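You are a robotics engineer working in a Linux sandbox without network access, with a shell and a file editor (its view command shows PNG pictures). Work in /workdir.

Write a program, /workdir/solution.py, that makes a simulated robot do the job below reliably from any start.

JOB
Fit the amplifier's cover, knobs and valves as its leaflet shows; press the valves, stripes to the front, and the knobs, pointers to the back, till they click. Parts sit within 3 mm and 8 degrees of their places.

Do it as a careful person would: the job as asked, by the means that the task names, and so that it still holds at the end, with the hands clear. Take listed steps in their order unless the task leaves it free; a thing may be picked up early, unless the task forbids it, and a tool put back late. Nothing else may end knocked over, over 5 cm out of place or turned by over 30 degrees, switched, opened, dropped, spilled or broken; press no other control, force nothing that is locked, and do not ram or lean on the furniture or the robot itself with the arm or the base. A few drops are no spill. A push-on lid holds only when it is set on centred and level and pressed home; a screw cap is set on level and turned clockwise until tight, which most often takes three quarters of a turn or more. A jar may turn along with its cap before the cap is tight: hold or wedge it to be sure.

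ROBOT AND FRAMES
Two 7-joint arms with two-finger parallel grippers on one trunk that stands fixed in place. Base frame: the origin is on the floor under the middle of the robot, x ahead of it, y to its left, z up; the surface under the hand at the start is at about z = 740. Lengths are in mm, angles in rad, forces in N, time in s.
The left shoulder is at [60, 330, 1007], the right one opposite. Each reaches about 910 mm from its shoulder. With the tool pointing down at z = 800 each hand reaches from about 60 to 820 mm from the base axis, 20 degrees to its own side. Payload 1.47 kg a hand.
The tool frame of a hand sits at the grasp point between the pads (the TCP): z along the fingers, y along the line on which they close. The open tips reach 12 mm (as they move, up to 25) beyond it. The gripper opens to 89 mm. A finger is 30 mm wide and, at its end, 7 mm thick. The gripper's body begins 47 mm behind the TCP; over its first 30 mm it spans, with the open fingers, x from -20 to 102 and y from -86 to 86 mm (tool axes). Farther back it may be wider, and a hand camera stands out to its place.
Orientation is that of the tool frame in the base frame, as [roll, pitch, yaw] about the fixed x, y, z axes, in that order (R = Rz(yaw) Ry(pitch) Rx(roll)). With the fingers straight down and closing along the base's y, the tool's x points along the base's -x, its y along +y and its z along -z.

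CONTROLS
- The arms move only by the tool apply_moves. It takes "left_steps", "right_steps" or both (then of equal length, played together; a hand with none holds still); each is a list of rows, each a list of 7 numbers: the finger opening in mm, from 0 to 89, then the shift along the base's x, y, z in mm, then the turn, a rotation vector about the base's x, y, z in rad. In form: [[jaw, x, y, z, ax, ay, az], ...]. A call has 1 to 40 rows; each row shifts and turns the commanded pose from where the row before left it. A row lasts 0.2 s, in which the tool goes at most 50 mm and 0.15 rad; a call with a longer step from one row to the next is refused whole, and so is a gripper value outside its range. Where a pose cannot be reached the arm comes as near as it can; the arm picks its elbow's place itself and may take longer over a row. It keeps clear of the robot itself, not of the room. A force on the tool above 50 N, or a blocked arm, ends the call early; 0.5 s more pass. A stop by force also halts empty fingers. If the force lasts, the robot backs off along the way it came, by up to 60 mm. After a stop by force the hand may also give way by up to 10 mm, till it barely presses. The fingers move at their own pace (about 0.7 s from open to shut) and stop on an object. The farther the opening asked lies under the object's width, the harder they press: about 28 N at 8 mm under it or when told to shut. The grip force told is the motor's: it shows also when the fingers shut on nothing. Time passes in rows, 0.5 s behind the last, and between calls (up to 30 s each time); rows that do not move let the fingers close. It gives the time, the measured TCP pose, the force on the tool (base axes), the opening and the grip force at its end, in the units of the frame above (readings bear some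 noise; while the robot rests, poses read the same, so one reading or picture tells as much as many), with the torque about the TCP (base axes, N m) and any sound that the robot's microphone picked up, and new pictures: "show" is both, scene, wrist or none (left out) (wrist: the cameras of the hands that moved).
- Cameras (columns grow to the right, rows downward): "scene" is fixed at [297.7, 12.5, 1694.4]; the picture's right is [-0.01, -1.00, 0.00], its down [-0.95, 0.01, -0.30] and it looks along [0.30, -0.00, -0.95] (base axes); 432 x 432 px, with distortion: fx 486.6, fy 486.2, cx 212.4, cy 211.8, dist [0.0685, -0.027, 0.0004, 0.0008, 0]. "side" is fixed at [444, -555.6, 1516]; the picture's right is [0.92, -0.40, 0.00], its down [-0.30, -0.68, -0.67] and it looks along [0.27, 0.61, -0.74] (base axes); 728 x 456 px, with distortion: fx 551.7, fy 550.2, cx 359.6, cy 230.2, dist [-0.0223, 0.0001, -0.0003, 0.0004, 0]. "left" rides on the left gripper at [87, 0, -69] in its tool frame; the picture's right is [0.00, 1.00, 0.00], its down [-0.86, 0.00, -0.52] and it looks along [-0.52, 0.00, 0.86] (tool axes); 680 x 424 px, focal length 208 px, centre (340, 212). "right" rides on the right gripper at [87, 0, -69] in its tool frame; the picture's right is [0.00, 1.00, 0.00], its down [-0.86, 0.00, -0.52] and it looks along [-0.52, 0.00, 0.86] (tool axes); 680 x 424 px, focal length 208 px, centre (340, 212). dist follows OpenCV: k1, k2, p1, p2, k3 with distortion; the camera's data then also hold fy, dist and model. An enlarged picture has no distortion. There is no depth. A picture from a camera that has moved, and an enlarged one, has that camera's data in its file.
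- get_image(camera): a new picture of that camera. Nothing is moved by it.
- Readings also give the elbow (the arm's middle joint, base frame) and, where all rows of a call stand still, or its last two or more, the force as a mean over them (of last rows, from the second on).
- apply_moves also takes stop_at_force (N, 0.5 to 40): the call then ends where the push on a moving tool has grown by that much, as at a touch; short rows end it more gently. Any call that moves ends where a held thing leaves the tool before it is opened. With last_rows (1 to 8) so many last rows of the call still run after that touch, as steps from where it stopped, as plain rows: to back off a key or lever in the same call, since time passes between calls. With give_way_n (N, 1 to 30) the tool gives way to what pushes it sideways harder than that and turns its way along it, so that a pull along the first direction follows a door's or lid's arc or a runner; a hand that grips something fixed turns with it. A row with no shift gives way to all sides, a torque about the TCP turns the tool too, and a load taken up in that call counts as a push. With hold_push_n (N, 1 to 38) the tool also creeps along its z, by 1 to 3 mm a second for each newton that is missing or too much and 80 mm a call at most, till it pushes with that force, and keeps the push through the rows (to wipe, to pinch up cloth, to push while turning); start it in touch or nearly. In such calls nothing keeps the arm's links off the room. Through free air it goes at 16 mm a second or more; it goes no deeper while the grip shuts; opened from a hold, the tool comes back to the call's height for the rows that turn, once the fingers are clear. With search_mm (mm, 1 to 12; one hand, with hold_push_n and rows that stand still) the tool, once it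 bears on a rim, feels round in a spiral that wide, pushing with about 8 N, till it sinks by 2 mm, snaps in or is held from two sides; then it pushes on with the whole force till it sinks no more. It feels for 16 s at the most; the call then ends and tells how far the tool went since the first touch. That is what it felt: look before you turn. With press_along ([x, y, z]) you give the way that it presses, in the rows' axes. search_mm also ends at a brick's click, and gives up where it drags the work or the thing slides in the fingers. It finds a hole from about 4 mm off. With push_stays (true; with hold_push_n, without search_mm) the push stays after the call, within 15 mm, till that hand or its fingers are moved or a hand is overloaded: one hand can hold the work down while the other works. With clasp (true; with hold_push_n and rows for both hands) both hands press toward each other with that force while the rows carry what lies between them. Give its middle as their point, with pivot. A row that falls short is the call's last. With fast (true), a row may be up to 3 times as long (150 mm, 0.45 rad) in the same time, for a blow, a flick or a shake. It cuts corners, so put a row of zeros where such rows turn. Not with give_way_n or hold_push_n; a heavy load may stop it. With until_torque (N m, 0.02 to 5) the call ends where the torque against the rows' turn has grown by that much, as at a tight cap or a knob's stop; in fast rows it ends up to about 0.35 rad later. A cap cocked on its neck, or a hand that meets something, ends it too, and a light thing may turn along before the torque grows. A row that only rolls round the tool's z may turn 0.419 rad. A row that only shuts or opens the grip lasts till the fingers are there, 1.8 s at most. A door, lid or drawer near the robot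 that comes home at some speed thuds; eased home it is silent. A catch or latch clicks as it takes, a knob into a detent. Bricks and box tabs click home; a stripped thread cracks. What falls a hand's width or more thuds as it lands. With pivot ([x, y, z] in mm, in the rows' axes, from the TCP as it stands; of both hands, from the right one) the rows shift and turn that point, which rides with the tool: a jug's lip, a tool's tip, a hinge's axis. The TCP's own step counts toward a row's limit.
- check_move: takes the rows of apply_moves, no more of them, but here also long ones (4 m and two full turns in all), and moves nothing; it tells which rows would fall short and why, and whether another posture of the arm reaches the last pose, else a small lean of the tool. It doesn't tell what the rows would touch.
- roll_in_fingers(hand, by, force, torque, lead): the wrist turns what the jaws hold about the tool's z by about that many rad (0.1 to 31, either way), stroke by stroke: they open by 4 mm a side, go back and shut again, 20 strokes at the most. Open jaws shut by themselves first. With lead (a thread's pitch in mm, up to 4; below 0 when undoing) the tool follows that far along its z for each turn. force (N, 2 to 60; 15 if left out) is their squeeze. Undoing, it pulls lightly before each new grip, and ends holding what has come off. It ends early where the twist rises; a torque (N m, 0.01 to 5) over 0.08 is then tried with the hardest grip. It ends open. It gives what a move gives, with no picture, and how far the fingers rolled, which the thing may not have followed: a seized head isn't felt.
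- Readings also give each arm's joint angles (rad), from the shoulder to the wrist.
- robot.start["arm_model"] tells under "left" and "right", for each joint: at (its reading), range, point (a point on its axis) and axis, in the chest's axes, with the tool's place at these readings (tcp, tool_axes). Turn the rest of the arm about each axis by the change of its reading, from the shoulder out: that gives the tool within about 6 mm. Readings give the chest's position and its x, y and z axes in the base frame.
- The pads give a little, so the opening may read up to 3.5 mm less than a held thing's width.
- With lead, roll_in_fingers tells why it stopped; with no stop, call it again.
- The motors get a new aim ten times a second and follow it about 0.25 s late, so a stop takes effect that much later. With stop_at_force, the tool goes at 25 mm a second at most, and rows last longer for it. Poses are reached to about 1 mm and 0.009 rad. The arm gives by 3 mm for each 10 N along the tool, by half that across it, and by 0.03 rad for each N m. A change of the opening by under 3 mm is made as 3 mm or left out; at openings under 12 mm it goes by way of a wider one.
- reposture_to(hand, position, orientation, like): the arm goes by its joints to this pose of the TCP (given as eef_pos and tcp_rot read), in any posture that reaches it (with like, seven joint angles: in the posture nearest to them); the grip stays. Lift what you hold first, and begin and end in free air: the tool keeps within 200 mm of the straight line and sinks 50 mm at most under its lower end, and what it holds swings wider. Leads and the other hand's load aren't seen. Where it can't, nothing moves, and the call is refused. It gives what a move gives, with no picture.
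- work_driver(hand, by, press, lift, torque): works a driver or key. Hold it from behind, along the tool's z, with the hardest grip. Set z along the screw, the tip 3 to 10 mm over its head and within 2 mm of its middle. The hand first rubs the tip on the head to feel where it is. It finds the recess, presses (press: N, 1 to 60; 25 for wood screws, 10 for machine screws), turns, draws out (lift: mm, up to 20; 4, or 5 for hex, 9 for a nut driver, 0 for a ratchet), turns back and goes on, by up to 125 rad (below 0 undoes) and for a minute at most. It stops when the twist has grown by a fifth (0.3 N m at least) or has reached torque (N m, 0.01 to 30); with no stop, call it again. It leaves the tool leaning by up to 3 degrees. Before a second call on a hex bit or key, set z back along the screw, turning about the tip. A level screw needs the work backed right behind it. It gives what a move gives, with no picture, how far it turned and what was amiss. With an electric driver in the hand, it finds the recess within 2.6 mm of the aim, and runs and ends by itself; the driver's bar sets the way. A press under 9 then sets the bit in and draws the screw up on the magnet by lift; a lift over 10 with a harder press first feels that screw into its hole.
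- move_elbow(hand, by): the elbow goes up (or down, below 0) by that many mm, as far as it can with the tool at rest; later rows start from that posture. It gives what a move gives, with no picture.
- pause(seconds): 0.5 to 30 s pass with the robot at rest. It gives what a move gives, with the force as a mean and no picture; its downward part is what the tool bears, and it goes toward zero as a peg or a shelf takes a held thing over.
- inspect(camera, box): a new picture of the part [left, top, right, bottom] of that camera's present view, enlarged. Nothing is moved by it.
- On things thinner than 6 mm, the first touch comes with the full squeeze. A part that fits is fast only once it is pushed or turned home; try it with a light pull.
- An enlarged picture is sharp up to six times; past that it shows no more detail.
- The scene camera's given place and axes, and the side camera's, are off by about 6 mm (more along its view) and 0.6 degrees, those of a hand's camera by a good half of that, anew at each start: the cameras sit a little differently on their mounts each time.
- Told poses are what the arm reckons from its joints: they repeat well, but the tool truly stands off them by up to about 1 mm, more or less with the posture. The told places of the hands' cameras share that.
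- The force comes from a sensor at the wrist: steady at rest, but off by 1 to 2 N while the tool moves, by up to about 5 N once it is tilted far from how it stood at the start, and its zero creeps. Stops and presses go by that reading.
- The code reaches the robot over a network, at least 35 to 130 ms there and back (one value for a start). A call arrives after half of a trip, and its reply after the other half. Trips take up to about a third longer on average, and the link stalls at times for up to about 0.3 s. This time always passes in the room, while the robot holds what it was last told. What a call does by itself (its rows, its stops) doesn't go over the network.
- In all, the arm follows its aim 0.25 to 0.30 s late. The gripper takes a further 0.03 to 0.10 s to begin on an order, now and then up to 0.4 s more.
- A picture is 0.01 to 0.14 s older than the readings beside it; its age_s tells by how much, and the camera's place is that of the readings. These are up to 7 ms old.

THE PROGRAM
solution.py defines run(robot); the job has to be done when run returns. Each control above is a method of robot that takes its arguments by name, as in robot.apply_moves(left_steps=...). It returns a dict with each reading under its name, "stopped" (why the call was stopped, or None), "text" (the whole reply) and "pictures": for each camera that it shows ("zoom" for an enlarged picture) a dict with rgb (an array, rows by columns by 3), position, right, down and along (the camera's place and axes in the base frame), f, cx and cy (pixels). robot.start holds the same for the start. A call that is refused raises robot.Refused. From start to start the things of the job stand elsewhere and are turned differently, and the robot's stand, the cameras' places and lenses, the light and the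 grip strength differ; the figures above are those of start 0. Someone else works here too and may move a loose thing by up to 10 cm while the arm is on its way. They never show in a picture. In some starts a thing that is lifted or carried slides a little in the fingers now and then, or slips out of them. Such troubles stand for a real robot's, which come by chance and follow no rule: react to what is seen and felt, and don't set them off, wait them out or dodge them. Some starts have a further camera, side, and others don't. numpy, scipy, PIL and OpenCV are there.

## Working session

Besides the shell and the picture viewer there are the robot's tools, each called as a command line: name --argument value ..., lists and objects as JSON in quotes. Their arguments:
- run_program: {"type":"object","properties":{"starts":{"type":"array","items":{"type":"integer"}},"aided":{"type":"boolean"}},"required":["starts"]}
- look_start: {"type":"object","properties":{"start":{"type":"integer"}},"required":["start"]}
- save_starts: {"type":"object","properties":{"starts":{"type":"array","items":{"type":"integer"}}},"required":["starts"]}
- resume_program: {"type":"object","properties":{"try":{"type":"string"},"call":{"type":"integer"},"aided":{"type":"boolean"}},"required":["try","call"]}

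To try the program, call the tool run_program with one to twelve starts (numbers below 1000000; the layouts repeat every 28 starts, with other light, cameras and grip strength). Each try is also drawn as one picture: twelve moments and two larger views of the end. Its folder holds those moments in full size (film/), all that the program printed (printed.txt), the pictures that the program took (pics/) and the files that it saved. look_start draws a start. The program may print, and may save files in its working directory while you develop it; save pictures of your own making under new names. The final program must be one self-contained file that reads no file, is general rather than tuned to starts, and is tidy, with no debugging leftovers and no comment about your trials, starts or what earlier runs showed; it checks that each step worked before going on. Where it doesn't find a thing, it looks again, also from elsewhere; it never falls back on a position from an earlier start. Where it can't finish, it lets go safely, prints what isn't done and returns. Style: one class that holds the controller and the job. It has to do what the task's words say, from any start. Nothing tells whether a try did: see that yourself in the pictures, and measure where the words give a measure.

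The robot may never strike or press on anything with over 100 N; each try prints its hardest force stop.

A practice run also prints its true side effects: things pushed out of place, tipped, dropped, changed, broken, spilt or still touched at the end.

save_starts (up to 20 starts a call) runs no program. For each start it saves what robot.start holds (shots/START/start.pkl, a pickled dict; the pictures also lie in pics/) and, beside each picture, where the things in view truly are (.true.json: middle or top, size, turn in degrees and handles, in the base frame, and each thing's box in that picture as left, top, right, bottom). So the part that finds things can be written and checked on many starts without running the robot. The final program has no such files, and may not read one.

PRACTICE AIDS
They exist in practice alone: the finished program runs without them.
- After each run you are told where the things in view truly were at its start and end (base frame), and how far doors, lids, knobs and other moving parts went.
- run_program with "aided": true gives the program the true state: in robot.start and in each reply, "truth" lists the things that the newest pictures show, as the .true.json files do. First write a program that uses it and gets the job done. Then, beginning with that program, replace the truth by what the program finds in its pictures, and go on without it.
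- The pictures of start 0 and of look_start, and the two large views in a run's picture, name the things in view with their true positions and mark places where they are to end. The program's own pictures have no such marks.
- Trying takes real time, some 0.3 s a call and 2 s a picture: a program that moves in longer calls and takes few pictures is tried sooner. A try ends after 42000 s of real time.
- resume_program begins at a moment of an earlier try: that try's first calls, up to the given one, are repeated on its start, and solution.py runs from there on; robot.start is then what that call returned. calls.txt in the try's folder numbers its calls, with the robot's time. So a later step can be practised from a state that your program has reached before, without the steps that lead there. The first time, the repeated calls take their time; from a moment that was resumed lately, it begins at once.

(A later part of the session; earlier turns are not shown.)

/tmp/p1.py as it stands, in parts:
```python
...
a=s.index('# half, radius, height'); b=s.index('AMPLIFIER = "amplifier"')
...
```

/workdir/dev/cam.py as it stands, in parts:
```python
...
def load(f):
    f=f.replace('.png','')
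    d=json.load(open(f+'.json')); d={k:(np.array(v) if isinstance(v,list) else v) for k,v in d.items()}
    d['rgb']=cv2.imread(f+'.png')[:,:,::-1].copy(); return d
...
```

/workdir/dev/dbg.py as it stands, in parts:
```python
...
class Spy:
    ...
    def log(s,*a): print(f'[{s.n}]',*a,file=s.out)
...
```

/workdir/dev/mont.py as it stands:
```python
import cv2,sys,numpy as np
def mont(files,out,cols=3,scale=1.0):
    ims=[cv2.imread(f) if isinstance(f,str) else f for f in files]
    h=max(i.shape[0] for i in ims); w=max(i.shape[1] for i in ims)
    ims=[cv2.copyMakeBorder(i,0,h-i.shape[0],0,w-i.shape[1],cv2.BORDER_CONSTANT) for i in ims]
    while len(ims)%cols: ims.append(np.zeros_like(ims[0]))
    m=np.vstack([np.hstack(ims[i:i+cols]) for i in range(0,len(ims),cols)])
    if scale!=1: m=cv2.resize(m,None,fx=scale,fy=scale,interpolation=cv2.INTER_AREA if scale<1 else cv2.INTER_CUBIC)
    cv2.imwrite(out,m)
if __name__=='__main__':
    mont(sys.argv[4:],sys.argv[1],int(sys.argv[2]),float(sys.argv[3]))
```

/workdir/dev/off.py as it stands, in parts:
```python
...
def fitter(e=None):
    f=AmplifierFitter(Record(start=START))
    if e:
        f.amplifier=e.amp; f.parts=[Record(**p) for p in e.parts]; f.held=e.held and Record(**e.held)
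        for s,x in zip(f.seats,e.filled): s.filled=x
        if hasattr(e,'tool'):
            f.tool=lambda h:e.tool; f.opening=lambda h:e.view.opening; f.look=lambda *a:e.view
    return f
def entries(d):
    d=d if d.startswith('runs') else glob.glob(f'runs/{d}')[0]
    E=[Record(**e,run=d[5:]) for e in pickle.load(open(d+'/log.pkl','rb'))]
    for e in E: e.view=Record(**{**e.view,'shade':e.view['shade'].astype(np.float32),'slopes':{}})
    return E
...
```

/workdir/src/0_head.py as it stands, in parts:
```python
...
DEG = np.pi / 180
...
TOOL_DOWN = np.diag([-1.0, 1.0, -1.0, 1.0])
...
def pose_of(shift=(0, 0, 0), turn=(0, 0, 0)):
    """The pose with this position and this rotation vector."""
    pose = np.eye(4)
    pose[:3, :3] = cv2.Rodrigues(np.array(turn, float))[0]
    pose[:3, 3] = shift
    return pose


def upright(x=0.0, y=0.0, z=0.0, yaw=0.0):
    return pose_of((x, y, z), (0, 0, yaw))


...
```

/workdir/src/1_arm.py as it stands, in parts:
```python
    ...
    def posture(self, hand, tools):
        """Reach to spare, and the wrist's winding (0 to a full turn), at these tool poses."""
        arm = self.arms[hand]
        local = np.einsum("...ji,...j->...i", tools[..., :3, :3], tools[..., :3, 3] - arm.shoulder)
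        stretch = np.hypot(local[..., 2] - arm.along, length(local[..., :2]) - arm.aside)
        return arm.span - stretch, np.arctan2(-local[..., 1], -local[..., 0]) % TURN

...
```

```bash
cd /workdir && cat dev/dbg.py dev/build.sh dev/e3.py dev/sum.py; head -c 2500 runs/032_start117/log.txt
```

```text
import pickle, time, traceback
np.set_printoptions(precision=1, suppress=True, linewidth=200)
TN={'cover':'transformer cover','knob':'control knob',AMPLIFIER:'valve amplifier'}
class Spy:
    def __init__(s,robot): s.r=robot; s.start=robot.start; s.Refused=robot.Refused; s.truth=robot.start.get('truth') or []; s.n=0; s.out=open('log.txt','w',buffering=1); s.t=0
    def log(s,*a): print(f'[{s.n}]',*a,file=s.out)
    def __getattr__(s,name):
        fn=getattr(s.r,name)
        def call(**k):
            r=fn(**k); s.n+=1; s.t=r.get('t',s.t)
            if r.get('truth'): s.truth=r['truth']
            if r.get('stopped') or r.get('heard'): s.log('  !',name,r.get('stopped'),r.get('heard'))
            return r
        return call
class Dbg(AmplifierFitter):
    views=[]; depth=0
    def vs(s,kind,pose):
        T=[t for t in s.robot.truth if t['name']==TN.get(kind,kind)]
        c=carry(pose,UP*(43 if kind==AMPLIFIER else (KINDS[kind].height-KINDS[kind].stem)/2))
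        if not T: return f'at {c} yaw {yaw_of(pose)/DEG:.0f} tilt {np.degrees(np.arccos(min(1,pose[2,2]))):.0f}'
        t=min(T,key=lambda t:length(c-t['centre']))
        return f"err {c-t['centre']} yaw {wrapped(yaw_of(pose)-t['yaw']*DEG)/DEG:.1f} tilt {np.degrees(np.arccos(min(1,pose[2,2]))):.0f}/{t['tilt']}"
    def keep(s,v,**k):
        v.n=s.robot.n
        s.views.append(dict(n=v.n,caller=[f.name for f in traceback.extract_stack() if f.name not in('keep','look','w')][-1],truth=s.robot.truth,held=s.held and dict(vars(s.held)),amp=s.amplifier,filled=[x.filled for x in s.seats],parts=[dict(vars(p)) for p in s.parts],**k,view={a:(np.rint(x).astype(np.uint8) if a=='shade' else x) for a,x in vars(v).items() if a not in('slopes','clutter')}))
        return v
    def look(s,hand,point,radius): return s.keep(super().look(hand,point,radius),hand=hand,point=point,radius=radius,tool=s.tool(hand))
    def look_from_above(s): return s.keep(super().look_from_above())
    def fit(s,*a,**k):
        m=super().fit(*a,**k); s.qs.append(m.quality); return m
    def nudge(s,hand,goal,climb):
        r=super().nudge(hand,goal,climb); s.trail.append((*step_between(goal,s.tool(hand))[:3],*s.force(hand))); return r
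    def follow(s,hand,poses,*a,**k):
        r=super().follow(hand,poses,*a,**k); m=step_between(poses[-1],s.tool(hand))
        if not s.reading['stopped'] and (length(m[:3])>6 or length(m[3:])>.05): s.robot.log('NOTE short',m[:3],m[3:]/DEG,[f.name for f in traceback.extract_stack()][-4:-1])
        return r
    qs=[]; trail=[]
def wrap(name,after):
    base=getattr(AmplifierFitter,name)
    def w(s,*a,**k):
        s.qs=[]; s.trail=[]; t0=time.process_time(); s.before=s.held and s.held.pose
        try: r=base(s,*a,**k)
        except Exception as e:
            s.robot.log(name,'RAISED',repr(e),f'q{max(s.qs,default=0):.2f}'); raise
        s.robot.log(name,after(s,r,*a,**k),f'q{max(s.qs):.2f}' if s.qs else '',f'cpu{time.process_time()-t0:.0f}' if time.process_time()-t0>3 else ''); s.qs=[]
        return r
    setattr(Dbg,name,w)
wrap('survey',lambda s,r:(s.amplifier is not None and s.vs(AMPLIFIER,s.amplifier) or 'NO AMP')+''.join(f'\n     {p.kind} {s.vs(p.kind,p.pose)}' for p in s.parts))
wrap('calibrate',lambda s,r,h:f'{h} {s.mounts[h][:3,3]} scene {s.scene_error}')
wrap('locate_amplifier',lambda s,r,*a:s.vs(AMPLIFIER,s.amplifier)+f' {s.amplifier[:2,3].round(2).tolist()}')
wrap('spot',lambda s,r,h,p,*a:f'{h} {p.kind} {r} {s.vs(p.kind,p.pose)}')
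wrap('take',lambda s,r,h,p,g:f'{h} {p.kind} w{s.opening(h)} f{s.reading[h+"_gripper_force"]} lean{np.degrees(np.arcsin(g[2,0])):.0f} side{np.degrees(np.arctan2(g[0,0],-g[1,0])):.0f} wind{s.posture(h,s.tool(h))[1]/DEG:.0f} t{s.robot.t:.0f}')
wrap('gauge',lambda s,r,h,*a,**k:f'{s.vs(s.held.kind,s.tool(h)@s.held.pose)} change {step_between(s.before,s.held.pose)/(1,1,1,DEG,DEG,DEG)} w{s.opening(h)}')
wrap('seated_pose',lambda s,r,h,seat:s.vs(seat.kind,r.pose)+f' off {step_between(s.amplifier@seat.pose,r.pose)[:3]} twist {r.twist and round(r.twist/DEG,1)}')
wrap('true_up',lambda s,r,seat:f'NOTE {r}' if r else '')
wrap('grip',lambda s,r,h,p,g:'' if hasattr(p,'examined') else 'NOTE regrip '+p.kind)
wrap('plan_righting',lambda s,r,p:f'NOTE {p.kind} cost {r.cost:.0f} {r.hand} tilt {tilt_of(p.pose)/DEG:.0f}->{tilt_of(r.goal)/DEG:.0f} lean {np.degrees(np.arcsin([(p.pose@r.grasp)[2,0],(r.goal@r.grasp)[2,0]])).round()}')
wrap('set_on',lambda s,r,*a,**k:r)
wrap('press_home',lambda s,r,*a:r)
wrap('set_down',lambda s,r,h,p:f'NOTE {p[:3,3]}')
wrap('press',lambda s,r,*a,**k:f'{r} '+' '.join(f'{t[2]:.1f}/{t[5]:.0f}' for t in s.trail)+f' end {np.array(s.trail[-1]) if s.trail else 0}')
def run(robot):
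    f=Dbg(Spy(robot))
    try: f.run()
    except Exception: f.robot.log(traceback.format_exc()); print('CRASH')
    print('filled',sum(x.filled for x in f.seats),'calls',f.robot.n,'t',f.robot.t)
    pickle.dump(f.views,open('log.pkl','wb'))
#!/bin/sh
cd /workdir; cat src/*.py > solution.py
[ "$1" = dbg ] && cat dev/dbg.py >> solution.py
python3 -m py_compile solution.py && wc -l solution.py

class Mimic(Dbg):
    todo=['cover','knob','small valve']; flip=True
    def take(f,h,p,g):
        super().take(h,p,g)
        if p.kind in f.todo:
            f.todo.remove(p.kind); rng=np.random.default_rng(int(f.amplifier[0,3])+len(f.todo))
            f.rise(h,50); valve='valve' in p.kind
            lean=np.arcsin(f.aim[h][2,0]); want=(25 if valve else 58)*DEG
            tip=-want if lean<10*DEG else want
            away=(np.array([430,-60,0])-f.aim[h][:3,3])*(1,1,0); away*=valve*45/length(away)
            f.follow(h,[f.within_reach(h,upright(*away)@f.aim[h]@pose_of(turn=(0,-tip,0)))])
            f.set_jaw(h,f.opening(h)+12); f.robot.pause(seconds=2); f.rise(h,30); f.set_jaw(h,0); f.robot.log('NOTE mimic drop',p.kind)
    def plan_righting(f,p):
        if p.kind=='cover' and f.flip and int(f.amplifier[0,3]/8)%2:
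            f.flip=False; plan=f.plan_tipping(p,tilt_of(p.pose)+72*DEG,f.free_places(p),YAWS)
            if np.isfinite(plan.cost) and lying(p.pose): f.robot.log('NOTE mimic flip'); return plan
        return super().plan_righting(p)
Dbg=Mimic
# summary of logs: python3 dev/sum.py 015
import sys,glob,re
for d in sorted(glob.glob(f'runs/{sys.argv[1]}_*')):
    L=open(d+'/log.txt').read().splitlines()
    print('==',d[5:],open(d+'/printed.txt').read().strip().splitlines()[-1])
    for i,l in enumerate(L):
        big=False
        m=re.search(r'(gauge|spot \w+ [a-z ]+ True|locate_amplifier) err \[([^]]*)\] yaw (\S+)',l)
        if m:
            e=[abs(float(x)) for x in m[2].split()]; y=abs(float(m[3])); big=max(e[:2])>2.6 or e[2]>2.5 or min(y,180-y)>3.5
        if big or 'RAISED' in l or 'set_on False' in l or 'press_home False' in l or 'Error' in l or ('!' in l and 'snap' not in l) or ('NOTE' in l and 'short' not in l) or 'NO AMP' in l: print('  ',re.sub(r'apply_moves |RuntimeError|; the commanded pose.*got','',l)[:int(sys.argv[2]) if len(sys.argv)>2 else 170])
[15] survey err [12.6  9.7  0. ] yaw -0.4 tilt 0/0
     small valve err [10.9 10.6  0.5] yaw 39.0 tilt 0/0
     small valve err [11.  11.   0.5] yaw 124.0 tilt 0/0
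     rectifier valve err [13.6  9.5  0. ] yaw 129.0 tilt 0/0
     large valve err [13.5  9.   0. ] yaw 59.0 tilt 0/0
     large valve err [13.5  9.   0. ] yaw 154.0 tilt 0/0
     cover err [12.4  8.7  0. ] yaw -0.0 tilt 0/0
     knob err [ 9.4  9.8 -0.2] yaw 154.0 tilt 0/0
     knob err [10.9  9.5 -0.2] yaw 29.0 tilt 0/0 q0.96 cpu38
[19] locate_amplifier err [0.1 3.9 0. ] yaw -0.2 tilt 0/0 [503.1, 96.9] q0.95 
[23] locate_amplifier err [ 0.3 -3.3  0. ] yaw -0.3 tilt 0/0 [503.34, 89.7] q0.97 
[23] calibrate left [ 89.   -2.5 -67.7] scene [-10.3  -8.5  -7.2] q0.97 
[26] spot left cover True err [1.  0.2 0. ] yaw -0.1 tilt 0/0 q0.87 
[30] spot RAISED RuntimeError("a cover isn't where it was seen") q0.17
[30] take RAISED RuntimeError("a cover isn't where it was seen") q0.17
[43] survey err [0.3 0.4 0. ] yaw -0.4 tilt 0/0
     small valve err [-1.4  1.3  0.5] yaw 39.0 tilt 0/0
     small valve err [-1.3  1.6  0.5] yaw 124.0 tilt 0/0
     rectifier valve err [1.2 0.2 0. ] yaw 129.0 tilt 0/0
     large valve err [ 1.2 -0.4  0. ] yaw 59.0 tilt 0/0
     large valve err [ 1.1 -0.3  0. ] yaw 154.0 tilt 0/0
     cover err [-0.1  0.4  0. ] yaw -0.8 tilt 0/0
     knob err [-2.9  0.4 -0.2] yaw 154.0 tilt 0/0
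     knob err [-1.5  0.2 -0.2] yaw 29.0 tilt 0/0 q0.96 cpu41
[46] locate_amplifier err [2. 3. 0.] yaw 0.3 tilt 0/0 [504.99, 96.01] q0.97 
[50] locate_amplifier err [-2.9 -4.2  0. ] yaw 0.3 tilt 0/0 [500.11, 88.81] q0.96 
[50] calibrate right [ 82.5  -4.7 -64.7] scene [-10.3  -8.5  -7.2] q0.96 
[53] spot right cover True err [-0.2 -0.2  0. ] yaw -0.1 tilt 0/0 q0.94 
[57] spot right cover True err [-0.7  0.1  0. ] yaw 179.7 tilt 0/0 q0.89 
[60] grip   
[61] take right cover w55.9 f27.2 lean0 side180 wind128 t155  
[67] NOTE mimic drop cover
[69] gauge RAISED RuntimeError('a part has slipped out of the fingers') q0.00
[83] survey err [ 0.3  0.4 -0. ] yaw -0.4 tilt 0/0
     small valve err [-1.5  1.3  0.5] yaw 39.0 tilt 0/0
     small valve err [-1.3  1.6  0.5] yaw 124.0 tilt 0/0
     rectifier valve err [1.2 0.2 0. ] yaw 129.0 tilt 0/0
     large valve err [ 1.2 -0.4  0. ] yaw 59.0 tilt 0/0
     large valve err [ 1.1 -0.4 -0. ] yaw 154.0 tilt 0/0
     knob err [-2.9  0.4 -0.2] yaw 154.0 tilt 0/0
     knob err [-1.5  0.2 -0.2] yaw 29.0 tilt 0/0 q0.96 cpu41
[95] plan_righting NOTE cover cost 34 right tilt 90->1
```

```bash
cd /workdir && cat dev/off.py; python3 - <<'E'
import pickle,numpy as np
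for s in (117,113,106):
    V=pickle.load(open(f'runs/032_start{s}/log.pkl','rb'))
    print(s)
    for v in V[:8]:
        t=[t for t in v['truth'] if t['name']=='transformer cover']
        print('  ',v['n'],v['caller'],t and (t[0]['centre'],t[0]['yaw']))
E
```

```text
import json,glob,pickle,sys,time,os
exec(''.join(open(f).read() for f in sorted(glob.glob('src/*.py'))))
np.set_printoptions(precision=2,suppress=True,linewidth=200)
NAME={'transformer cover':'cover','control knob':'knob','valve amplifier':AMPLIFIER}
START=pickle.load(open('shots/0/start.pkl','rb'))
def fitter(e=None):
    f=AmplifierFitter(Record(start=START))
    if e:
        f.amplifier=e.amp; f.parts=[Record(**p) for p in e.parts]; f.held=e.held and Record(**e.held)
        for s,x in zip(f.seats,e.filled): s.filled=x
        if hasattr(e,'tool'):
            f.tool=lambda h:e.tool; f.opening=lambda h:e.view.opening; f.look=lambda *a:e.view
    return f
def entries(d):
    d=d if d.startswith('runs') else glob.glob(f'runs/{d}')[0]
    E=[Record(**e,run=d[5:]) for e in pickle.load(open(d+'/log.pkl','rb'))]
    for e in E: e.view=Record(**{**e.view,'shade':e.view['shade'].astype(np.float32),'slopes':{}})
    return E
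def entry(d,n): return min(entries(d),key=lambda e:abs(e.n-n))
def truth(e,kind,near):
    T=[t for t in e.truth if NAME.get(t['name'],t['name'])==kind]
    return min(T,key=lambda t:length(np.array(t['centre'])-near[:3])) if T else None
def overlay(f,v,items,sc=1,text=''):
    im=cv2.cvtColor(cv2.resize(np.clip(255*(v.shade/255)**.7,0,255).astype(np.uint8),None,fx=sc,fy=sc,interpolation=cv2.INTER_AREA if sc<1 else cv2.INTER_LINEAR),cv2.COLOR_GRAY2BGR)
    for e in items:
        if not len(e): continue
        t=f.trace(v,e,max(2,0.9*f.scale(v,upright(*e[0,:3]))))
        for u,ok in zip((f.project(v,e[:,:3])+.5)*sc-.5,t.found): cv2.circle(im,(int(round(u[0])),int(round(u[1]))),1,(0,255,0) if ok else (0,0,255),-1)
    cv2.putText(im,text,(3,14),0,.45,(0,255,255),1)
    return im
sys.path.insert(0,'dev')
from mont import mont
117
   15 look_from_above ([659.0, 9.0, 763.0], 64.0)
   18 locate_amplifier ([659.0, 9.0, 763.0], 64.0)
   19 locate_amplifier ([659.0, 9.0, 763.0], 64.0)
   22 locate_amplifier ([659.0, 9.0, 763.0], 64.0)
   23 locate_amplifier ([659.0, 9.0, 763.0], 64.0)
   26 spot ([659.0, 9.0, 763.0], 64.0)
   30 spot ([618.0, -27.0, 763.0], 67.0)
   43 look_from_above ([618.0, -27.0, 763.0], 67.0)
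113
   15 look_from_above ([773.0, -180.0, 763.0], 167.0)
   18 locate_amplifier ([773.0, -180.0, 763.0], 167.0)
   19 locate_amplifier ([773.0, -180.0, 763.0], 167.0)
   22 locate_amplifier ([773.0, -180.0, 763.0], 167.0)
   23 locate_amplifier ([773.0, -180.0, 763.0], 167.0)
   26 spot ([773.0, -180.0, 763.0], 167.0)
   30 spot ([800.0, -129.0, 763.0], 166.0)
   44 look_from_above ([800.0, -129.0, 763.0], 166.0)
106
   15 look_from_above ([704.0, -156.0, 763.0], -156.0)
   18 locate_amplifier ([704.0, -156.0, 763.0], -156.0)
   19 locate_amplifier ([704.0, -156.0, 763.0], -156.0)
   22 locate_amplifier ([704.0, -156.0, 763.0], -156.0)
   25 spot ([704.0, -156.0, 763.0], -156.0)
   30 spot ([735.0, -65.0, 763.0], -152.0)
   43 look_from_above ([735.0, -65.0, 763.0], -152.0)
   46 spot ([735.0, -65.0, 763.0], -152.0)
```

```bash
cd /workdir && cp -r src src_v032 && dev/build.sh dbg
```

```text
1614 solution.py
```

run_program --starts '[114,116,105,122,123,124,125,126]' --aided true

```text
start 114: the program ran to its end; ended at 1411 s after 848 calls; force stops 0; side effects: none; picture: runs/033_start114/film.png
truly, at the start (base frame, mm): valve amplifier middle [521.0, 52.0, 783.0], turned -89.0 degrees; transformer cover middle [713.0, -53.0, 763.0], turned -67.0 degrees; large valve middle [542.0, 243.0, 790.0], turned -41.0 degrees; large valve middle [393.0, 221.0, 790.0], turned -136.0 degrees; rectifier valve middle [468.0, 232.0, 782.0], turned -111.0 degrees; small valve middle [478.0, -85.0, 777.0], turned -44.0 degrees; small valve middle [418.0, -80.0, 777.0], turned -129.0 degrees; control knob middle [560.0, -138.0, 749.0], turned -106.0 degrees; control knob middle [607.0, -150.0, 749.0], turned 11.0 degrees; short valve holder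 middle [448.0, -83.0, 748.0], turned -94.0 degrees; long valve holder middle [468.0, 232.0, 748.0], turned -81.0 degrees; gauze panel middle [512.0, -300.0, 787.0], turned -90.0 degrees; gauze panel middle [554.0, -300.0, 787.0], turned -90.0 degrees; gauze panel middle [596.0, -300.0, 787.0], turned -90.0 degrees; panel holder middle [575.0, -300.0, 748.0], turned -90.0 degrees; gauze panel middle [638.0, -300.0, 787.0], turned -90.0 degrees
truly, at the end (base frame, mm): valve amplifier middle [521.0, 52.0, 783.0], turned -89.0 degrees; transformer cover middle [557.0, 53.0, 807.0], turned -89.0 degrees; large valve middle [552.0, -10.0, 829.0], turned -89.0 degrees; large valve middle [549.0, 114.0, 829.0], turned -89.0 degrees; rectifier valve middle [479.0, 51.0, 821.0], turned -89.0 degrees; small valve middle [504.0, 11.0, 817.0], turned -89.0 degrees; small valve middle [502.0, 91.0, 817.0], turned -88.0 degrees; control knob middle [473.0, 120.0, 793.0], turned -88.0 degrees; control knob middle [476.0, -19.0, 793.0], turned -89.0 degrees; thumb nut middle [469.0, -490.0, 748.0], turned -90.0 degrees; thumb nut middle [469.0, -420.0, 748.0], turned -90.0 degrees; cheese safe frame middle [578.0, -455.0, 797.0], turned -90.0 degrees; gauze panel middle [512.0, -300.0, 787.0], turned -90.0 degrees; gauze panel middle [554.0, -300.0, 787.0], turned -90.0 degrees; gauze panel middle [596.0, -300.0, 787.0], turned -90.0 degrees; long valve holder middle [468.0, 232.0, 748.0], turned -81.0 degrees
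Interrupted: the right hand was stopped on its way: stopped in row 9 (right hand): the held thing left the tool; the commanded pose is now the measured one.
solution.py:1599: RuntimeWarning: invalid value encountered in arcsin
  wrap('take',lambda s,r,h,p,g:f'{h} {p.kind} w{s.opening(h)} f{s.reading[h+"_gripper_force"]} lean{np.degrees(np.arcsin(g[2,0])):.0f} side{np.degrees(np.arctan2(g[0,0],-g[1,0])):.0f} wind{s.posture(h,s.tool(h))[1]/DEG:.0f} t{s.robot.t:.0f}')
Interrupted: the right hand was stopped on its way: stopped in row 5 (right hand): the held thing left the tool; the commanded pose is now the measured one.
The amplifier is complete.
filled 8 calls 848 t 1410.7

start 116: the program ran to its end; ended at 729 s after 492 calls; force stops 0; side effects: none; picture: runs/033_start116/film.png
truly, at the start (base frame, mm): valve amplifier middle [633.0, -1.0, 783.0], turned -106.0 degrees; transformer cover middle [416.0, 21.0, 763.0], turned 139.0 degrees; large valve middle [621.0, 174.0, 790.0], turned -55.0 degrees; large valve middle [472.0, 187.0, 790.0], turned -150.0 degrees; rectifier valve middle [547.0, 180.0, 782.0], turned -125.0 degrees; small valve middle [666.0, -158.0, 777.0], turned -38.0 degrees; small valve middle [606.0, -160.0, 777.0], turned -123.0 degrees; control knob middle [641.0, -242.0, 749.0], turned -151.0 degrees; control knob middle [469.0, -111.0, 749.0], turned 0.0 degrees; long valve holder middle [547.0, 180.0, 748.0], turned -95.0 degrees; gauze panel middle [562.0, -350.0, 787.0], turned -90.0 degrees; gauze panel middle [604.0, -350.0, 787.0], turned -90.0 degrees
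truly, at the end (base frame, mm): valve amplifier middle [633.0, -1.0, 783.0], turned -106.0 degrees; transformer cover middle [668.0, -11.0, 807.0], turned 74.0 degrees; large valve middle [679.0, 50.0, 829.0], turned -108.0 degrees; large valve middle [645.0, -69.0, 829.0], turned -105.0 degrees; rectifier valve middle [593.0, 10.0, 821.0], turned -104.0 degrees; small valve middle [605.0, -35.0, 817.0], turned -107.0 degrees; small valve middle [627.0, 42.0, 817.0], turned -106.0 degrees; control knob middle [608.0, 78.0, 793.0], turned -105.0 degrees; control knob middle [570.0, -56.0, 793.0], turned -105.0 degrees; thumb nut middle [519.0, -470.0, 748.0], turned -90.0 degrees; thumb nut middle [519.0, -540.0, 748.0], turned -90.0 degrees; gauze panel middle [562.0, -350.0, 787.0], turned -90.0 degrees; gauze panel middle [604.0, -350.0, 787.0], turned -90.0 degrees; cheese safe frame middle [628.0, -505.0, 797.0], turned -90.0 degrees; gauze panel middle [646.0, -350.0, 787.0], turned -90.0 degrees; panel holder middle [625.0, -350.0, 748.0], turned -90.0 degrees
The amplifier is complete.
filled 8 calls 492 t 728.8

start 105: the program ran to its end; ended at 743 s after 471 calls; force stops 0; side effects: none; picture: runs/033_start105/film.png
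truly, at the start (base frame, mm): valve amplifier middle [598.0, -14.0, 783.0], turned -169.0 degrees; transformer cover middle [777.0, -6.0, 763.0], turned -6.0 degrees; large valve middle [619.0, 147.0, 790.0], turned -58.0 degrees; large valve middle [470.0, 167.0, 790.0], turned -153.0 degrees; rectifier valve middle [544.0, 157.0, 782.0], turned -128.0 degrees; small valve middle [564.0, -156.0, 777.0], turned -41.0 degrees; small valve middle [504.0, -154.0, 777.0], turned -126.0 degrees; control knob middle [696.0, -188.0, 749.0], turned -135.0 degrees; control knob middle [683.0, -241.0, 749.0], turned -36.0 degrees; short valve holder middle [534.0, -155.0, 748.0], turned -91.0 degrees; gauze panel middle [562.0, -350.0, 787.0], turned -90.0 degrees; gauze panel middle [604.0, -350.0, 787.0], turned -90.0 degrees; long valve holder middle [544.0, 157.0, 748.0], turned -98.0 degrees; gauze panel middle [646.0, -350.0, 787.0], turned -90.0 degrees; panel holder middle [625.0, -350.0, 748.0], turned -90.0 degrees; gauze panel middle [688.0, -350.0, 787.0], turned -90.0 degrees
truly, at the end (base frame, mm): valve amplifier middle [598.0, -14.0, 783.0], turned -169.0 degrees; transformer cover middle [606.0, -49.0, 807.0], turned 11.0 degrees; large valve middle [543.0, -55.0, 829.0], turned -169.0 degrees; large valve middle [665.0, -31.0, 829.0], turned -169.0 degrees; rectifier valve middle [590.0, 27.0, 821.0], turned -168.0 degrees; small valve middle [556.0, -4.0, 817.0], turned -170.0 degrees; small valve middle [634.0, 12.0, 817.0], turned -169.0 degrees; control knob middle [521.0, 18.0, 793.0], turned -169.0 degrees; control knob middle [658.0, 45.0, 793.0], turned -169.0 degrees; thumb nut middle [519.0, -470.0, 748.0], turned -90.0 degrees; thumb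 nut middle [519.0, -540.0, 748.0], turned -90.0 degrees; gauze panel middle [562.0, -350.0, 787.0], turned -90.0 degrees; gauze panel middle [604.0, -350.0, 787.0], turned -90.0 degrees; cheese safe frame middle [628.0, -505.0, 797.0], turned -90.0 degrees; gauze panel middle [646.0, -350.0, 787.0], turned -90.0 degrees; panel holder middle [625.0, -350.0, 748.0], turned -90.0 degrees
Interrupted: a cover isn't where it was seen.
The amplifier is complete.
filled 8 calls 471 t 742.9

start 122: the program ran to its end; ended at 967 s after 484 calls; force stops 0; side effects: none; picture: runs/033_start122/film.png
truly, at the start (base frame, mm): valve amplifier middle [600.0, 52.0, 783.0], turned 24.0 degrees; transformer cover middle [772.0, -158.0, 763.0], turned 178.0 degrees; large valve middle [767.0, 206.0, 790.0], turned -53.0 degrees; large valve middle [617.0, 214.0, 790.0], turned -148.0 degrees; rectifier valve middle [692.0, 210.0, 782.0], turned -123.0 degrees; small valve middle [707.0, -96.0, 777.0], turned -36.0 degrees; small valve middle [647.0, -100.0, 777.0], turned -121.0 degrees; control knob middle [783.0, -51.0, 749.0], turned -142.0 degrees; control knob middle [672.0, -182.0, 749.0], turned -68.0 degrees; gauze panel middle [612.0, -300.0, 787.0], turned -90.0 degrees; gauze panel middle [654.0, -300.0, 787.0], turned -90.0 degrees; long valve holder middle [692.0, 210.0, 748.0], turned -93.0 degrees; short valve holder middle [677.0, -98.0, 748.0], turned -86.0 degrees; gauze panel middle [696.0, -300.0, 787.0], turned -90.0 degrees; panel holder middle [675.0, -300.0, 748.0], turned -90.0 degrees; thumb nut middle [569.0, -420.0, 748.0], turned -90.0 degrees
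truly, at the end (base frame, mm): valve amplifier middle [600.0, 52.0, 783.0], turned 24.0 degrees; transformer cover middle [586.0, 85.0, 807.0], turned -156.0 degrees; large valve middle [767.0, 206.0, 790.0], turned -53.0 degrees; large valve middle [617.0, 214.0, 790.0], turned -148.0 degrees; rectifier valve middle [692.0, 210.0, 782.0], turned -123.0 degrees; small valve middle [707.0, -96.0, 777.0], turned -36.0 degrees; small valve middle [647.0, -100.0, 777.0], turned -121.0 degrees; control knob middle [831.0, 12.0, 749.0], turned -138.0 degrees; control knob middle [554.0, -18.0, 793.0], turned 24.0 degrees; thumb nut middle [569.0, -490.0, 748.0], turned -90.0 degrees; thumb nut middle [569.0, -420.0, 748.0], turned -90.0 degrees; gauze panel middle [612.0, -300.0, 787.0], turned -90.0 degrees; cheese safe frame middle [678.0, -455.0, 797.0], turned -90.0 degrees; gauze panel middle [654.0, -300.0, 787.0], turned -90.0 degrees
Interrupted: a knob isn't where it was seen.
Interrupted: no knob is to be found.
Interrupted: no knob is to be found.
Interrupted: no knob is to be found.
Interrupted: no knob is to be found.
Interrupted: no knob is to be found.
Interrupted: no knob is to be found.
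Interrupted: no knob is to be found.
Not done: a knob isn't fitted; a large valve isn't fitted; a large valve isn't fitted; a small valve isn't fitted; a small valve isn't fitted; a rectifier valve isn't fitted.
filled 2 calls 484 t 966.9

start 123: the program ran to its end; ended at 631 s after 439 calls; force stops 0; side effects: none; picture: runs/033_start123/film.png
truly, at the start (base frame, mm): valve amplifier middle [459.0, 156.0, 783.0], turned 51.0 degrees; transformer cover middle [620.0, 118.0, 763.0], turned -113.0 degrees; large valve middle [710.0, 348.0, 790.0], turned -41.0 degrees; large valve middle [562.0, 325.0, 790.0], turned -136.0 degrees; rectifier valve middle [636.0, 337.0, 782.0], turned -111.0 degrees; small valve middle [556.0, 2.0, 777.0], turned -38.0 degrees; small valve middle [496.0, 0.0, 777.0], turned -123.0 degrees; control knob middle [706.0, 47.0, 749.0], turned 8.0 degrees; control knob middle [647.0, 48.0, 749.0], turned -24.0 degrees; short valve holder middle [526.0, 1.0, 748.0], turned -88.0 degrees; gauze panel middle [512.0, -200.0, 787.0], turned -90.0 degrees; long valve holder middle [636.0, 337.0, 748.0], turned -81.0 degrees; gauze panel middle [554.0, -200.0, 787.0], turned -90.0 degrees; gauze panel middle [596.0, -200.0, 787.0], turned -90.0 degrees; gauze panel middle [638.0, -200.0, 787.0], turned -90.0 degrees; panel holder middle [575.0, -200.0, 748.0], turned -90.0 degrees
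truly, at the end (base frame, mm): valve amplifier middle [459.0, 156.0, 783.0], turned 51.0 degrees; transformer cover middle [431.0, 178.0, 807.0], turned -129.0 degrees; large valve middle [474.0, 223.0, 829.0], turned 51.0 degrees; large valve middle [396.0, 126.0, 829.0], turned 52.0 degrees; rectifier valve middle [491.0, 130.0, 821.0], turned 53.0 degrees; small valve middle [498.0, 176.0, 817.0], turned 52.0 degrees; small valve middle [447.0, 113.0, 817.0], turned 51.0 degrees; control knob middle [451.0, 72.0, 793.0], turned 51.0 degrees; control knob middle [538.0, 181.0, 793.0], turned 50.0 degrees; thumb nut middle [469.0, -390.0, 748.0], turned -90.0 degrees; thumb nut middle [469.0, -320.0, 748.0], turned -90.0 degrees; cheese safe frame middle [578.0, -355.0, 797.0], turned -90.0 degrees; gauze panel middle [512.0, -200.0, 787.0], turned -90.0 degrees; long valve holder middle [636.0, 337.0, 748.0], turned -81.0 degrees; gauze panel middle [554.0, -200.0, 787.0], turned -90.0 degrees
The amplifier is complete.
filled 8 calls 439 t 631.0

start 124: the program ran to its end; ended at 650 s after 444 calls; force stops 0; side effects: none; picture: runs/033_start124/film.png
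truly, at the start (base frame, mm): valve amplifier middle [691.0, 296.0, 783.0], turned 70.0 degrees; transformer cover middle [480.0, 107.0, 763.0], turned -81.0 degrees; large valve middle [626.0, 465.0, 790.0], turned -45.0 degrees; large valve middle [476.0, 452.0, 790.0], turned -140.0 degrees; rectifier valve middle [551.0, 459.0, 782.0], turned -115.0 degrees; small valve middle [537.0, 211.0, 777.0], turned -44.0 degrees; small valve middle [478.0, 216.0, 777.0], turned -129.0 degrees; control knob middle [697.0, 52.0, 749.0], turned -121.0 degrees; control knob middle [649.0, 137.0, 749.0], turned -60.0 degrees; gauze panel middle [562.0, -50.0, 787.0], turned -90.0 degrees; gauze panel middle [604.0, -50.0, 787.0], turned -90.0 degrees; gauze panel middle [646.0, -50.0, 787.0], turned -90.0 degrees; gauze panel middle [688.0, -50.0, 787.0], turned -90.0 degrees; panel holder middle [625.0, -50.0, 748.0], turned -90.0 degrees; thumb nut middle [519.0, -170.0, 748.0], turned -90.0 degrees; cheese safe frame middle [628.0, -205.0, 797.0], turned -90.0 degrees
truly, at the end (base frame, mm): valve amplifier middle [691.0, 296.0, 783.0], turned 70.0 degrees; transformer cover middle [657.0, 308.0, 807.0], turned -110.0 degrees; large valve middle [683.0, 364.0, 829.0], turned 70.0 degrees; large valve middle [641.0, 248.0, 829.0], turned 70.0 degrees; rectifier valve middle [730.0, 282.0, 821.0], turned 70.0 degrees; small valve middle [694.0, 252.0, 817.0], turned 70.0 degrees; small valve middle [721.0, 328.0, 817.0], turned 71.0 degrees; control knob middle [710.0, 214.0, 793.0], turned 70.0 degrees; control knob middle [758.0, 346.0, 793.0], turned 70.0 degrees; long valve holder middle [551.0, 459.0, 748.0], turned -85.0 degrees; thumb nut middle [519.0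, -240.0, 748.0], turned -90.0 degrees; short valve holder middle [508.0, 213.0, 748.0], turned -94.0 degrees
The amplifier is complete.
filled 8 calls 444 t 650.1

start 125: the program ran to its end; ended at 748 s after 485 calls; force stops 0; side effects: none; picture: runs/033_start125/film.png
truly, at the start (base frame, mm): valve amplifier middle [650.0, 15.0, 783.0], turned -96.0 degrees; transformer cover middle [462.0, -178.0, 763.0], turned 45.0 degrees; large valve middle [681.0, 201.0, 790.0], turned -44.0 degrees; large valve middle [531.0, 186.0, 790.0], turned -139.0 degrees; rectifier valve middle [606.0, 194.0, 782.0], turned -114.0 degrees; small valve middle [501.0, -87.0, 777.0], turned -76.0 degrees; small valve middle [452.0, -52.0, 777.0], turned -161.0 degrees; control knob middle [550.0, -150.0, 749.0], turned -146.0 degrees; control knob middle [661.0, -242.0, 749.0], turned -5.0 degrees; short valve holder middle [477.0, -70.0, 748.0], turned -126.0 degrees; gauze panel middle [562.0, -350.0, 787.0], turned -90.0 degrees; gauze panel middle [604.0, -350.0, 787.0], turned -90.0 degrees; gauze panel middle [646.0, -350.0, 787.0], turned -90.0 degrees; panel holder middle [625.0, -350.0, 748.0], turned -90.0 degrees; gauze panel middle [688.0, -350.0, 787.0], turned -90.0 degrees; thumb nut middle [519.0, -470.0, 748.0], turned -90.0 degrees
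truly, at the end (base frame, mm): valve amplifier middle [650.0, 15.0, 783.0], turned -96.0 degrees; transformer cover middle [686.0, 11.0, 807.0], turned 84.0 degrees; large valve middle [673.0, -50.0, 829.0], turned -94.0 degrees; large valve middle [686.0, 73.0, 829.0], turned -96.0 degrees; rectifier valve middle [608.0, 19.0, 821.0], turned -97.0 degrees; small valve middle [628.0, -23.0, 817.0], turned -96.0 degrees; small valve middle [636.0, 56.0, 817.0], turned -95.0 degrees; control knob middle [596.0, -50.0, 793.0], turned -96.0 degrees; control knob middle [611.0, 89.0, 793.0], turned -94.0 degrees; thumb nut middle [519.0, -470.0, 748.0], turned -90.0 degrees; thumb nut middle [519.0, -540.0, 748.0], turned -90.0 degrees; gauze panel middle [562.0, -350.0, 787.0], turned -90.0 degrees; gauze panel middle [604.0, -350.0, 787.0], turned -90.0 degrees; cheese safe frame middle [628.0, -505.0, 797.0], turned -90.0 degrees; gauze panel middle [646.0, -350.0, 787.0], turned -90.0 degrees; panel holder middle [625.0, -350.0, 748.0], turned -90.0 degrees
The amplifier is complete.
filled 8 calls 485 t 747.9

start 126: the program ran to its end; ended at 725 s after 470 calls; force stops 0; side effects: none; picture: runs/033_start126/film.png
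truly, at the start (base frame, mm): valve amplifier middle [525.0, 54.0, 783.0], turned -37.0 degrees; transformer cover middle [698.0, 101.0, 763.0], turned -87.0 degrees; large valve middle [684.0, 212.0, 790.0], turned -53.0 degrees; large valve middle [534.0, 221.0, 790.0], turned -148.0 degrees; rectifier valve middle [609.0, 217.0, 782.0], turned -123.0 degrees; small valve middle [620.0, -101.0, 777.0], turned -34.0 degrees; small valve middle [561.0, -107.0, 777.0], turned -119.0 degrees; control knob middle [474.0, -107.0, 749.0], turned -129.0 degrees; control knob middle [527.0, -184.0, 749.0], turned -49.0 degrees; gauze panel middle [512.0, -300.0, 787.0], turned -90.0 degrees; long valve holder middle [609.0, 217.0, 748.0], turned -93.0 degrees; short valve holder middle [590.0, -104.0, 748.0], turned -84.0 degrees; gauze panel middle [554.0, -300.0, 787.0], turned -90.0 degrees; gauze panel middle [596.0, -300.0, 787.0], turned -90.0 degrees; panel holder middle [575.0, -300.0, 748.0], turned -90.0 degrees; gauze panel middle [638.0, -300.0, 787.0], turned -90.0 degrees
truly, at the end (base frame, mm): valve amplifier middle [525.0, 54.0, 783.0], turned -37.0 degrees; transformer cover middle [547.0, 83.0, 807.0], turned -37.0 degrees; large valve middle [494.0, 116.0, 829.0], turned -37.0 degrees; large valve middle [593.0, 40.0, 829.0], turned -38.0 degrees; rectifier valve middle [500.0, 21.0, 821.0], turned -37.0 degrees; small valve middle [482.0, 64.0, 817.0], turned -38.0 degrees; small valve middle [546.0, 16.0, 817.0], turned -39.0 degrees; control knob middle [442.0, 60.0, 793.0], turned -38.0 degrees; control knob middle [553.0, -25.0, 793.0], turned -38.0 degrees; thumb nut middle [469.0, -490.0, 748.0], turned -90.0 degrees; thumb nut middle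 [469.0, -420.0, 748.0], turned -90.0 degrees; cheese safe frame middle [578.0, -455.0, 797.0], turned -90.0 degrees; gauze panel middle [512.0, -300.0, 787.0], turned -90.0 degrees; gauze panel middle [554.0, -300.0, 787.0], turned -90.0 degrees; gauze panel middle [596.0, -300.0, 787.0], turned -90.0 degrees; panel holder middle [575.0, -300.0, 748.0], turned -90.0 degrees
The amplifier is complete.
filled 8 calls 470 t 725.3
```

```bash
cd /workdir; python3 dev/sum.py 033 130 | cut -c1-150 | head -70; cat > dev/t_reach.py <<'E'
exec(open('dev/off.py').read())
f=fitter()
for lean in (0,14,28,36,43,50,57,64,72):
    for z in (752,):
        best=0
        for d in range(600,920):
            p=f.arms['left'].shoulder*(1,1,0)+(d,0,z)
            t=upright(*p)@pose_of(turn=(0,-lean*DEG,0))@upright(yaw=np.pi)@TOOL_DOWN
            if f.posture('left',t)[0]>11: best=d
        print(lean,best)
E
python3 dev/t_reach.py
python3 - <<'E'
import pickle,glob,numpy as np
seen=set()
for d in sorted(glob.glob('/workdir/runs/0[123]*/log.pkl')):
    if d.split('/')[-2][:3] in('027','029','030','031','032'): continue
    try: V=pickle.load(open(d,'rb'))
    except Exception: continue
    last={}
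    for v in V:
        if not isinstance(v,dict) or 'truth' not in v: break
        for name in('transformer cover','control knob'):
            now=[tuple(t['centre']) for t in v['truth'] if t['name']==name and t['centre'][2] in(749,763)]
            first=last.setdefault(name,list(now))
            for c in now:
                if first and min(np.linalg.norm(np.subtract(c,o)) for o in first)>20:
                    r=np.hypot(c[0]-60,abs(c[1])-330)
                    key=(name,round(c[0],-1),round(c[1],-1))
                    if key not in seen and r>700: print(d.split('/')[-2],name[-5:],[o[:2] for o in first],'->',c[:2],'r%.0f'%r)
                    seen.add(key); first.append(c)
E
```

```text
== 033_start105 filled 8 calls 471 t 742.9
   [19] locate_amplifier err [ 4.2  1.6 -0. ] yaw 0.1 tilt 0/0 [602.17, -12.38] q0.98 
   [23] locate_amplifier err [-3.6 -0.9 -0. ] yaw 0.0 tilt 0/0 [594.35, -14.89] q0.95 
   [30] spot RAISED ("a cover isn't where it was seen") q0.19
   [30] take RAISED ("a cover isn't where it was seen") q0.19
   [47] locate_amplifier err [-0.2  3.9 -0. ] yaw 0.6 tilt 0/0 [597.82, -10.13] q0.95 
   [51] locate_amplifier err [ 2.1 -3.2 -0. ] yaw 0.3 tilt 0/0 [600.13, -17.24] q0.96 
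== 033_start114 filled 8 calls 848 t 1410.7
   [18] locate_amplifier err [-4.4  2.2  0. ] yaw 0.3 tilt 0/0 [516.61, 54.25] q0.96 
   [22] locate_amplifier err [ 5.9 -1.5  0. ] yaw 0.4 tilt 0/0 [526.92, 50.51] q0.95 
   [33]   ! stopped in row 9 (right hand): the held thing left the tool; the commanded pose is now the measured one thud
   [56] plan_righting NOTE cover cost 12 right tilt 90->90 lean [-18. -18.]  cpu3
   [88] set_down NOTE [424.9 -11.5 765. ]  
   [97] plan_righting NOTE cover cost 14 right tilt 90->18 lean [-18.  54.]  
   [134] set_down NOTE [399.6  -0.2 747.7]  
   [143] plan_righting NOTE cover cost 11 right tilt 180->108 lean [ 36. -36.]  cpu4
   [181] set_down NOTE [393.9  18.8 778. ]  
   [190] plan_righting NOTE cover cost 0 right tilt 90->90 lean [0. 0.]  
   [227] set_down NOTE [424.9  11.5 765. ]  
   [236] plan_righting NOTE cover cost 0 right tilt 90->90 lean [0. 0.]  
   [273] set_down NOTE [424.9  11.5 765. ]  
   [282] plan_righting NOTE cover cost 0 right tilt 90->90 lean [0. 0.]  
   [319] set_down NOTE [424.9  11.5 765. ]  
   [328] plan_righting NOTE cover cost 0 right tilt 90->90 lean [0. 0.]  
   [341]   ! stopped in row 5 (right hand): the held thing left the tool; the commanded pose is now the measured one None
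   [341] set_down RAISED ('the right hand was stopped on its way: stopped in row 5 (right hand): the held thing left the tool; the co
   [362] locate_amplifier err [-2.4 -3.9  0. ] yaw 0.6 tilt 0/0 [518.62, 48.11] q0.93 
   [374] plan_righting NOTE cover cost 40 left tilt 90->18 lean [-18.  54.]  
   [413] set_down NOTE [407.3   8.  747.7]  
   [568] set_on False  
== 033_start116 filled 8 calls 492 t 728.8
   [18] locate_amplifier err [ 1.7 -6.2  0. ] yaw 0.2 tilt 0/0 [634.72, -7.15] q0.96 
   [22] locate_amplifier err [-0.8  3.   0. ] yaw 0.3 tilt 0/0 [632.22, 1.99] q0.94 
   [72] locate_amplifier err [-1.9 -4.6  0. ] yaw 0.3 tilt 0/0 [631.12, -5.62] q0.92 
   [76] locate_amplifier err [2.9 3.  0. ] yaw 0.2 tilt 0/0 [635.94, 2.04] q0.95 
   [112] set_on False  
== 033_start122 filled 2 calls 484 t 966.9
   [74] spot RAISED ("a knob isn't where it was seen") q0.03
   [74] take RAISED ("a knob isn't where it was seen") q0.03
   [92] locate_amplifier err [-3.9 -5.7  0. ] yaw -0.6 tilt 0/0 [596.12, 46.34] q0.93 
   [96] locate_amplifier err [3.1 4.2 0. ] yaw -0.5 tilt 0/0 [603.14, 56.18] q0.95 
== 033_start123 filled 8 calls 439 t 631.0
   [18] locate_amplifier err [-0.7  3.4  0. ] yaw 0.3 tilt 0/0 [458.34, 159.36] q0.95 
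   [22] locate_amplifier err [-0.2 -4.2  0. ] yaw 0.2 tilt 0/0 [458.82, 151.75] q0.92 
== 033_start124 filled 8 calls 444 t 650.1
== 033_start125 filled 8 calls 485 t 747.9
   [19] locate_amplifier err [-1.5 -4.5  0. ] yaw 0.3 tilt 0/0 [648.53, 10.54] q0.94 
   [23] locate_amplifier err [ 0.2  4.6 -0. ] yaw 0.2 tilt 0/0 [650.22, 19.58] q0.95 
== 033_start126 filled 8 calls 470 t 725.3
   [23] locate_amplifier err [-3.1 -2.4  0. ] yaw -0.7 tilt 0/0 [521.91, 51.55] q0.96 
   [80] locate_amplifier err [1.6 5.4 0. ] yaw -0.1 tilt 0/0 [526.57, 59.41] q0.90 
   [84] locate_amplifier err [-0.9 -5.7  0. ] yaw -0.2 tilt 0/0 [524.12, 48.34] q0.94 
0 713
14 770
28 816
36 836
43 849
50 856
57 858
64 855
72 844
024_start27 cover [(741.0, -160.0)] -> (750.0, -97.0) r728
025_start103 cover [(750.0, 82.0)] -> (808.0, 40.0) r802
033_start105 cover [(777.0, -6.0)] -> (756.0, 69.0) r743
033_start122  knob [(783.0, -51.0), (672.0, -182.0)] -> (831.0, 12.0) r834
```

```bash
cd /workdir && cat dev/sub.py dev/t_fall8.py && python3 - <<'E'
exec(open('dev/off.py').read())
ims=[]
for r in ('033_start122','033_start114','033_start105'):
    e=[e for e in entries(r) if e.caller=='look_from_above' or not hasattr(e,'hand')][1]
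    ims.append(cv2.resize(e.view.shade.astype(np.uint8),None,fx=.4,fy=.4,interpolation=cv2.INTER_AREA))
cv2.imwrite('view/a.png',np.hstack(ims))
E
```

```text
def sub(p,a,b):
    p=p if '/' in p else __import__('glob').glob(f'src/{p}*')[0]
    s=open(p).read(); assert s.count(a)==1,(p,s.count(a),a); open(p,'w').write(s.replace(a,b))
def method(p,name,text):
    """replace a whole method"""
    import re
    p=__import__('glob').glob(f'src/{p}*')[0]; s=open(p).read()
    m=re.search(r'(    @staticmethod\n)?    def '+name+r'\(.*?(?=\n\n    def |\n\n    @|\n\n    # ---|\n\n\ndef |\n*\Z)',s,re.S); assert m,name
    text=text.strip('\n')
    open(p,'w').write(s[:m.start()]+text+s[m.end():] if text else s[:m.start()].rstrip('\n')+s[m.end():])
exec(open('dev/off.py').read())
for s in sys.argv[1:]:
  E=entries(s); tops=[e for e in E if not hasattr(e,'hand')]; e0=[e for e in E if hasattr(e,'hand')][2]
  G=[e for e in E if e.caller=='find_rest'][:3]; e=G[0]
  g=fitter(e0); [g.note_holder(k) for k in ('small valve','large valve')]
  f=fitter(e); f.holders=g.holders; f.overview=tops[1].view; f.map_clutter(f.overview); k='cover'; f.dropped[k]=np.eye(4); p=f.loose(k)[0]
  V=iter(G); f.look=lambda *a:next(V).view; f.go_and_see=lambda *a:0; f.find_rest('left',p)
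  print(s,middle_of(k,p.pose),p.pose[:3,2],np.array(f.free_places(p))[:,:2].round().tolist())
  pl=f.plan_righting(p); print('  ',pl.cost,pl.hand,tilt_of(pl.goal)/DEG,np.degrees(np.arcsin([(p.pose@pl.grasp)[2,0],(pl.goal@pl.grasp)[2,0]])))
  if not np.isfinite(pl.cost):
    roll=np.arctan2(-p.pose[2,1],-p.pose[2,0]); gr=f.tipping_grasps(k,roll,p.pose,p.pose); T=p.pose@gr
    print(f.crowding(T,f.width_of(k,gr[0])+14,p)); print(f.posture('right',T)); print(f.end_costs(p,p.pose,gr,14,20,p))
    pts=np.einsum("nij,mj->nmi", T[:, :3, :3], f.gripper_points(f.width_of(k,gr[0])+14))+T[:,None,:3,3]
    print(np.min([gap(x,pts).min(1) for x in f.solids(p)],0))
```

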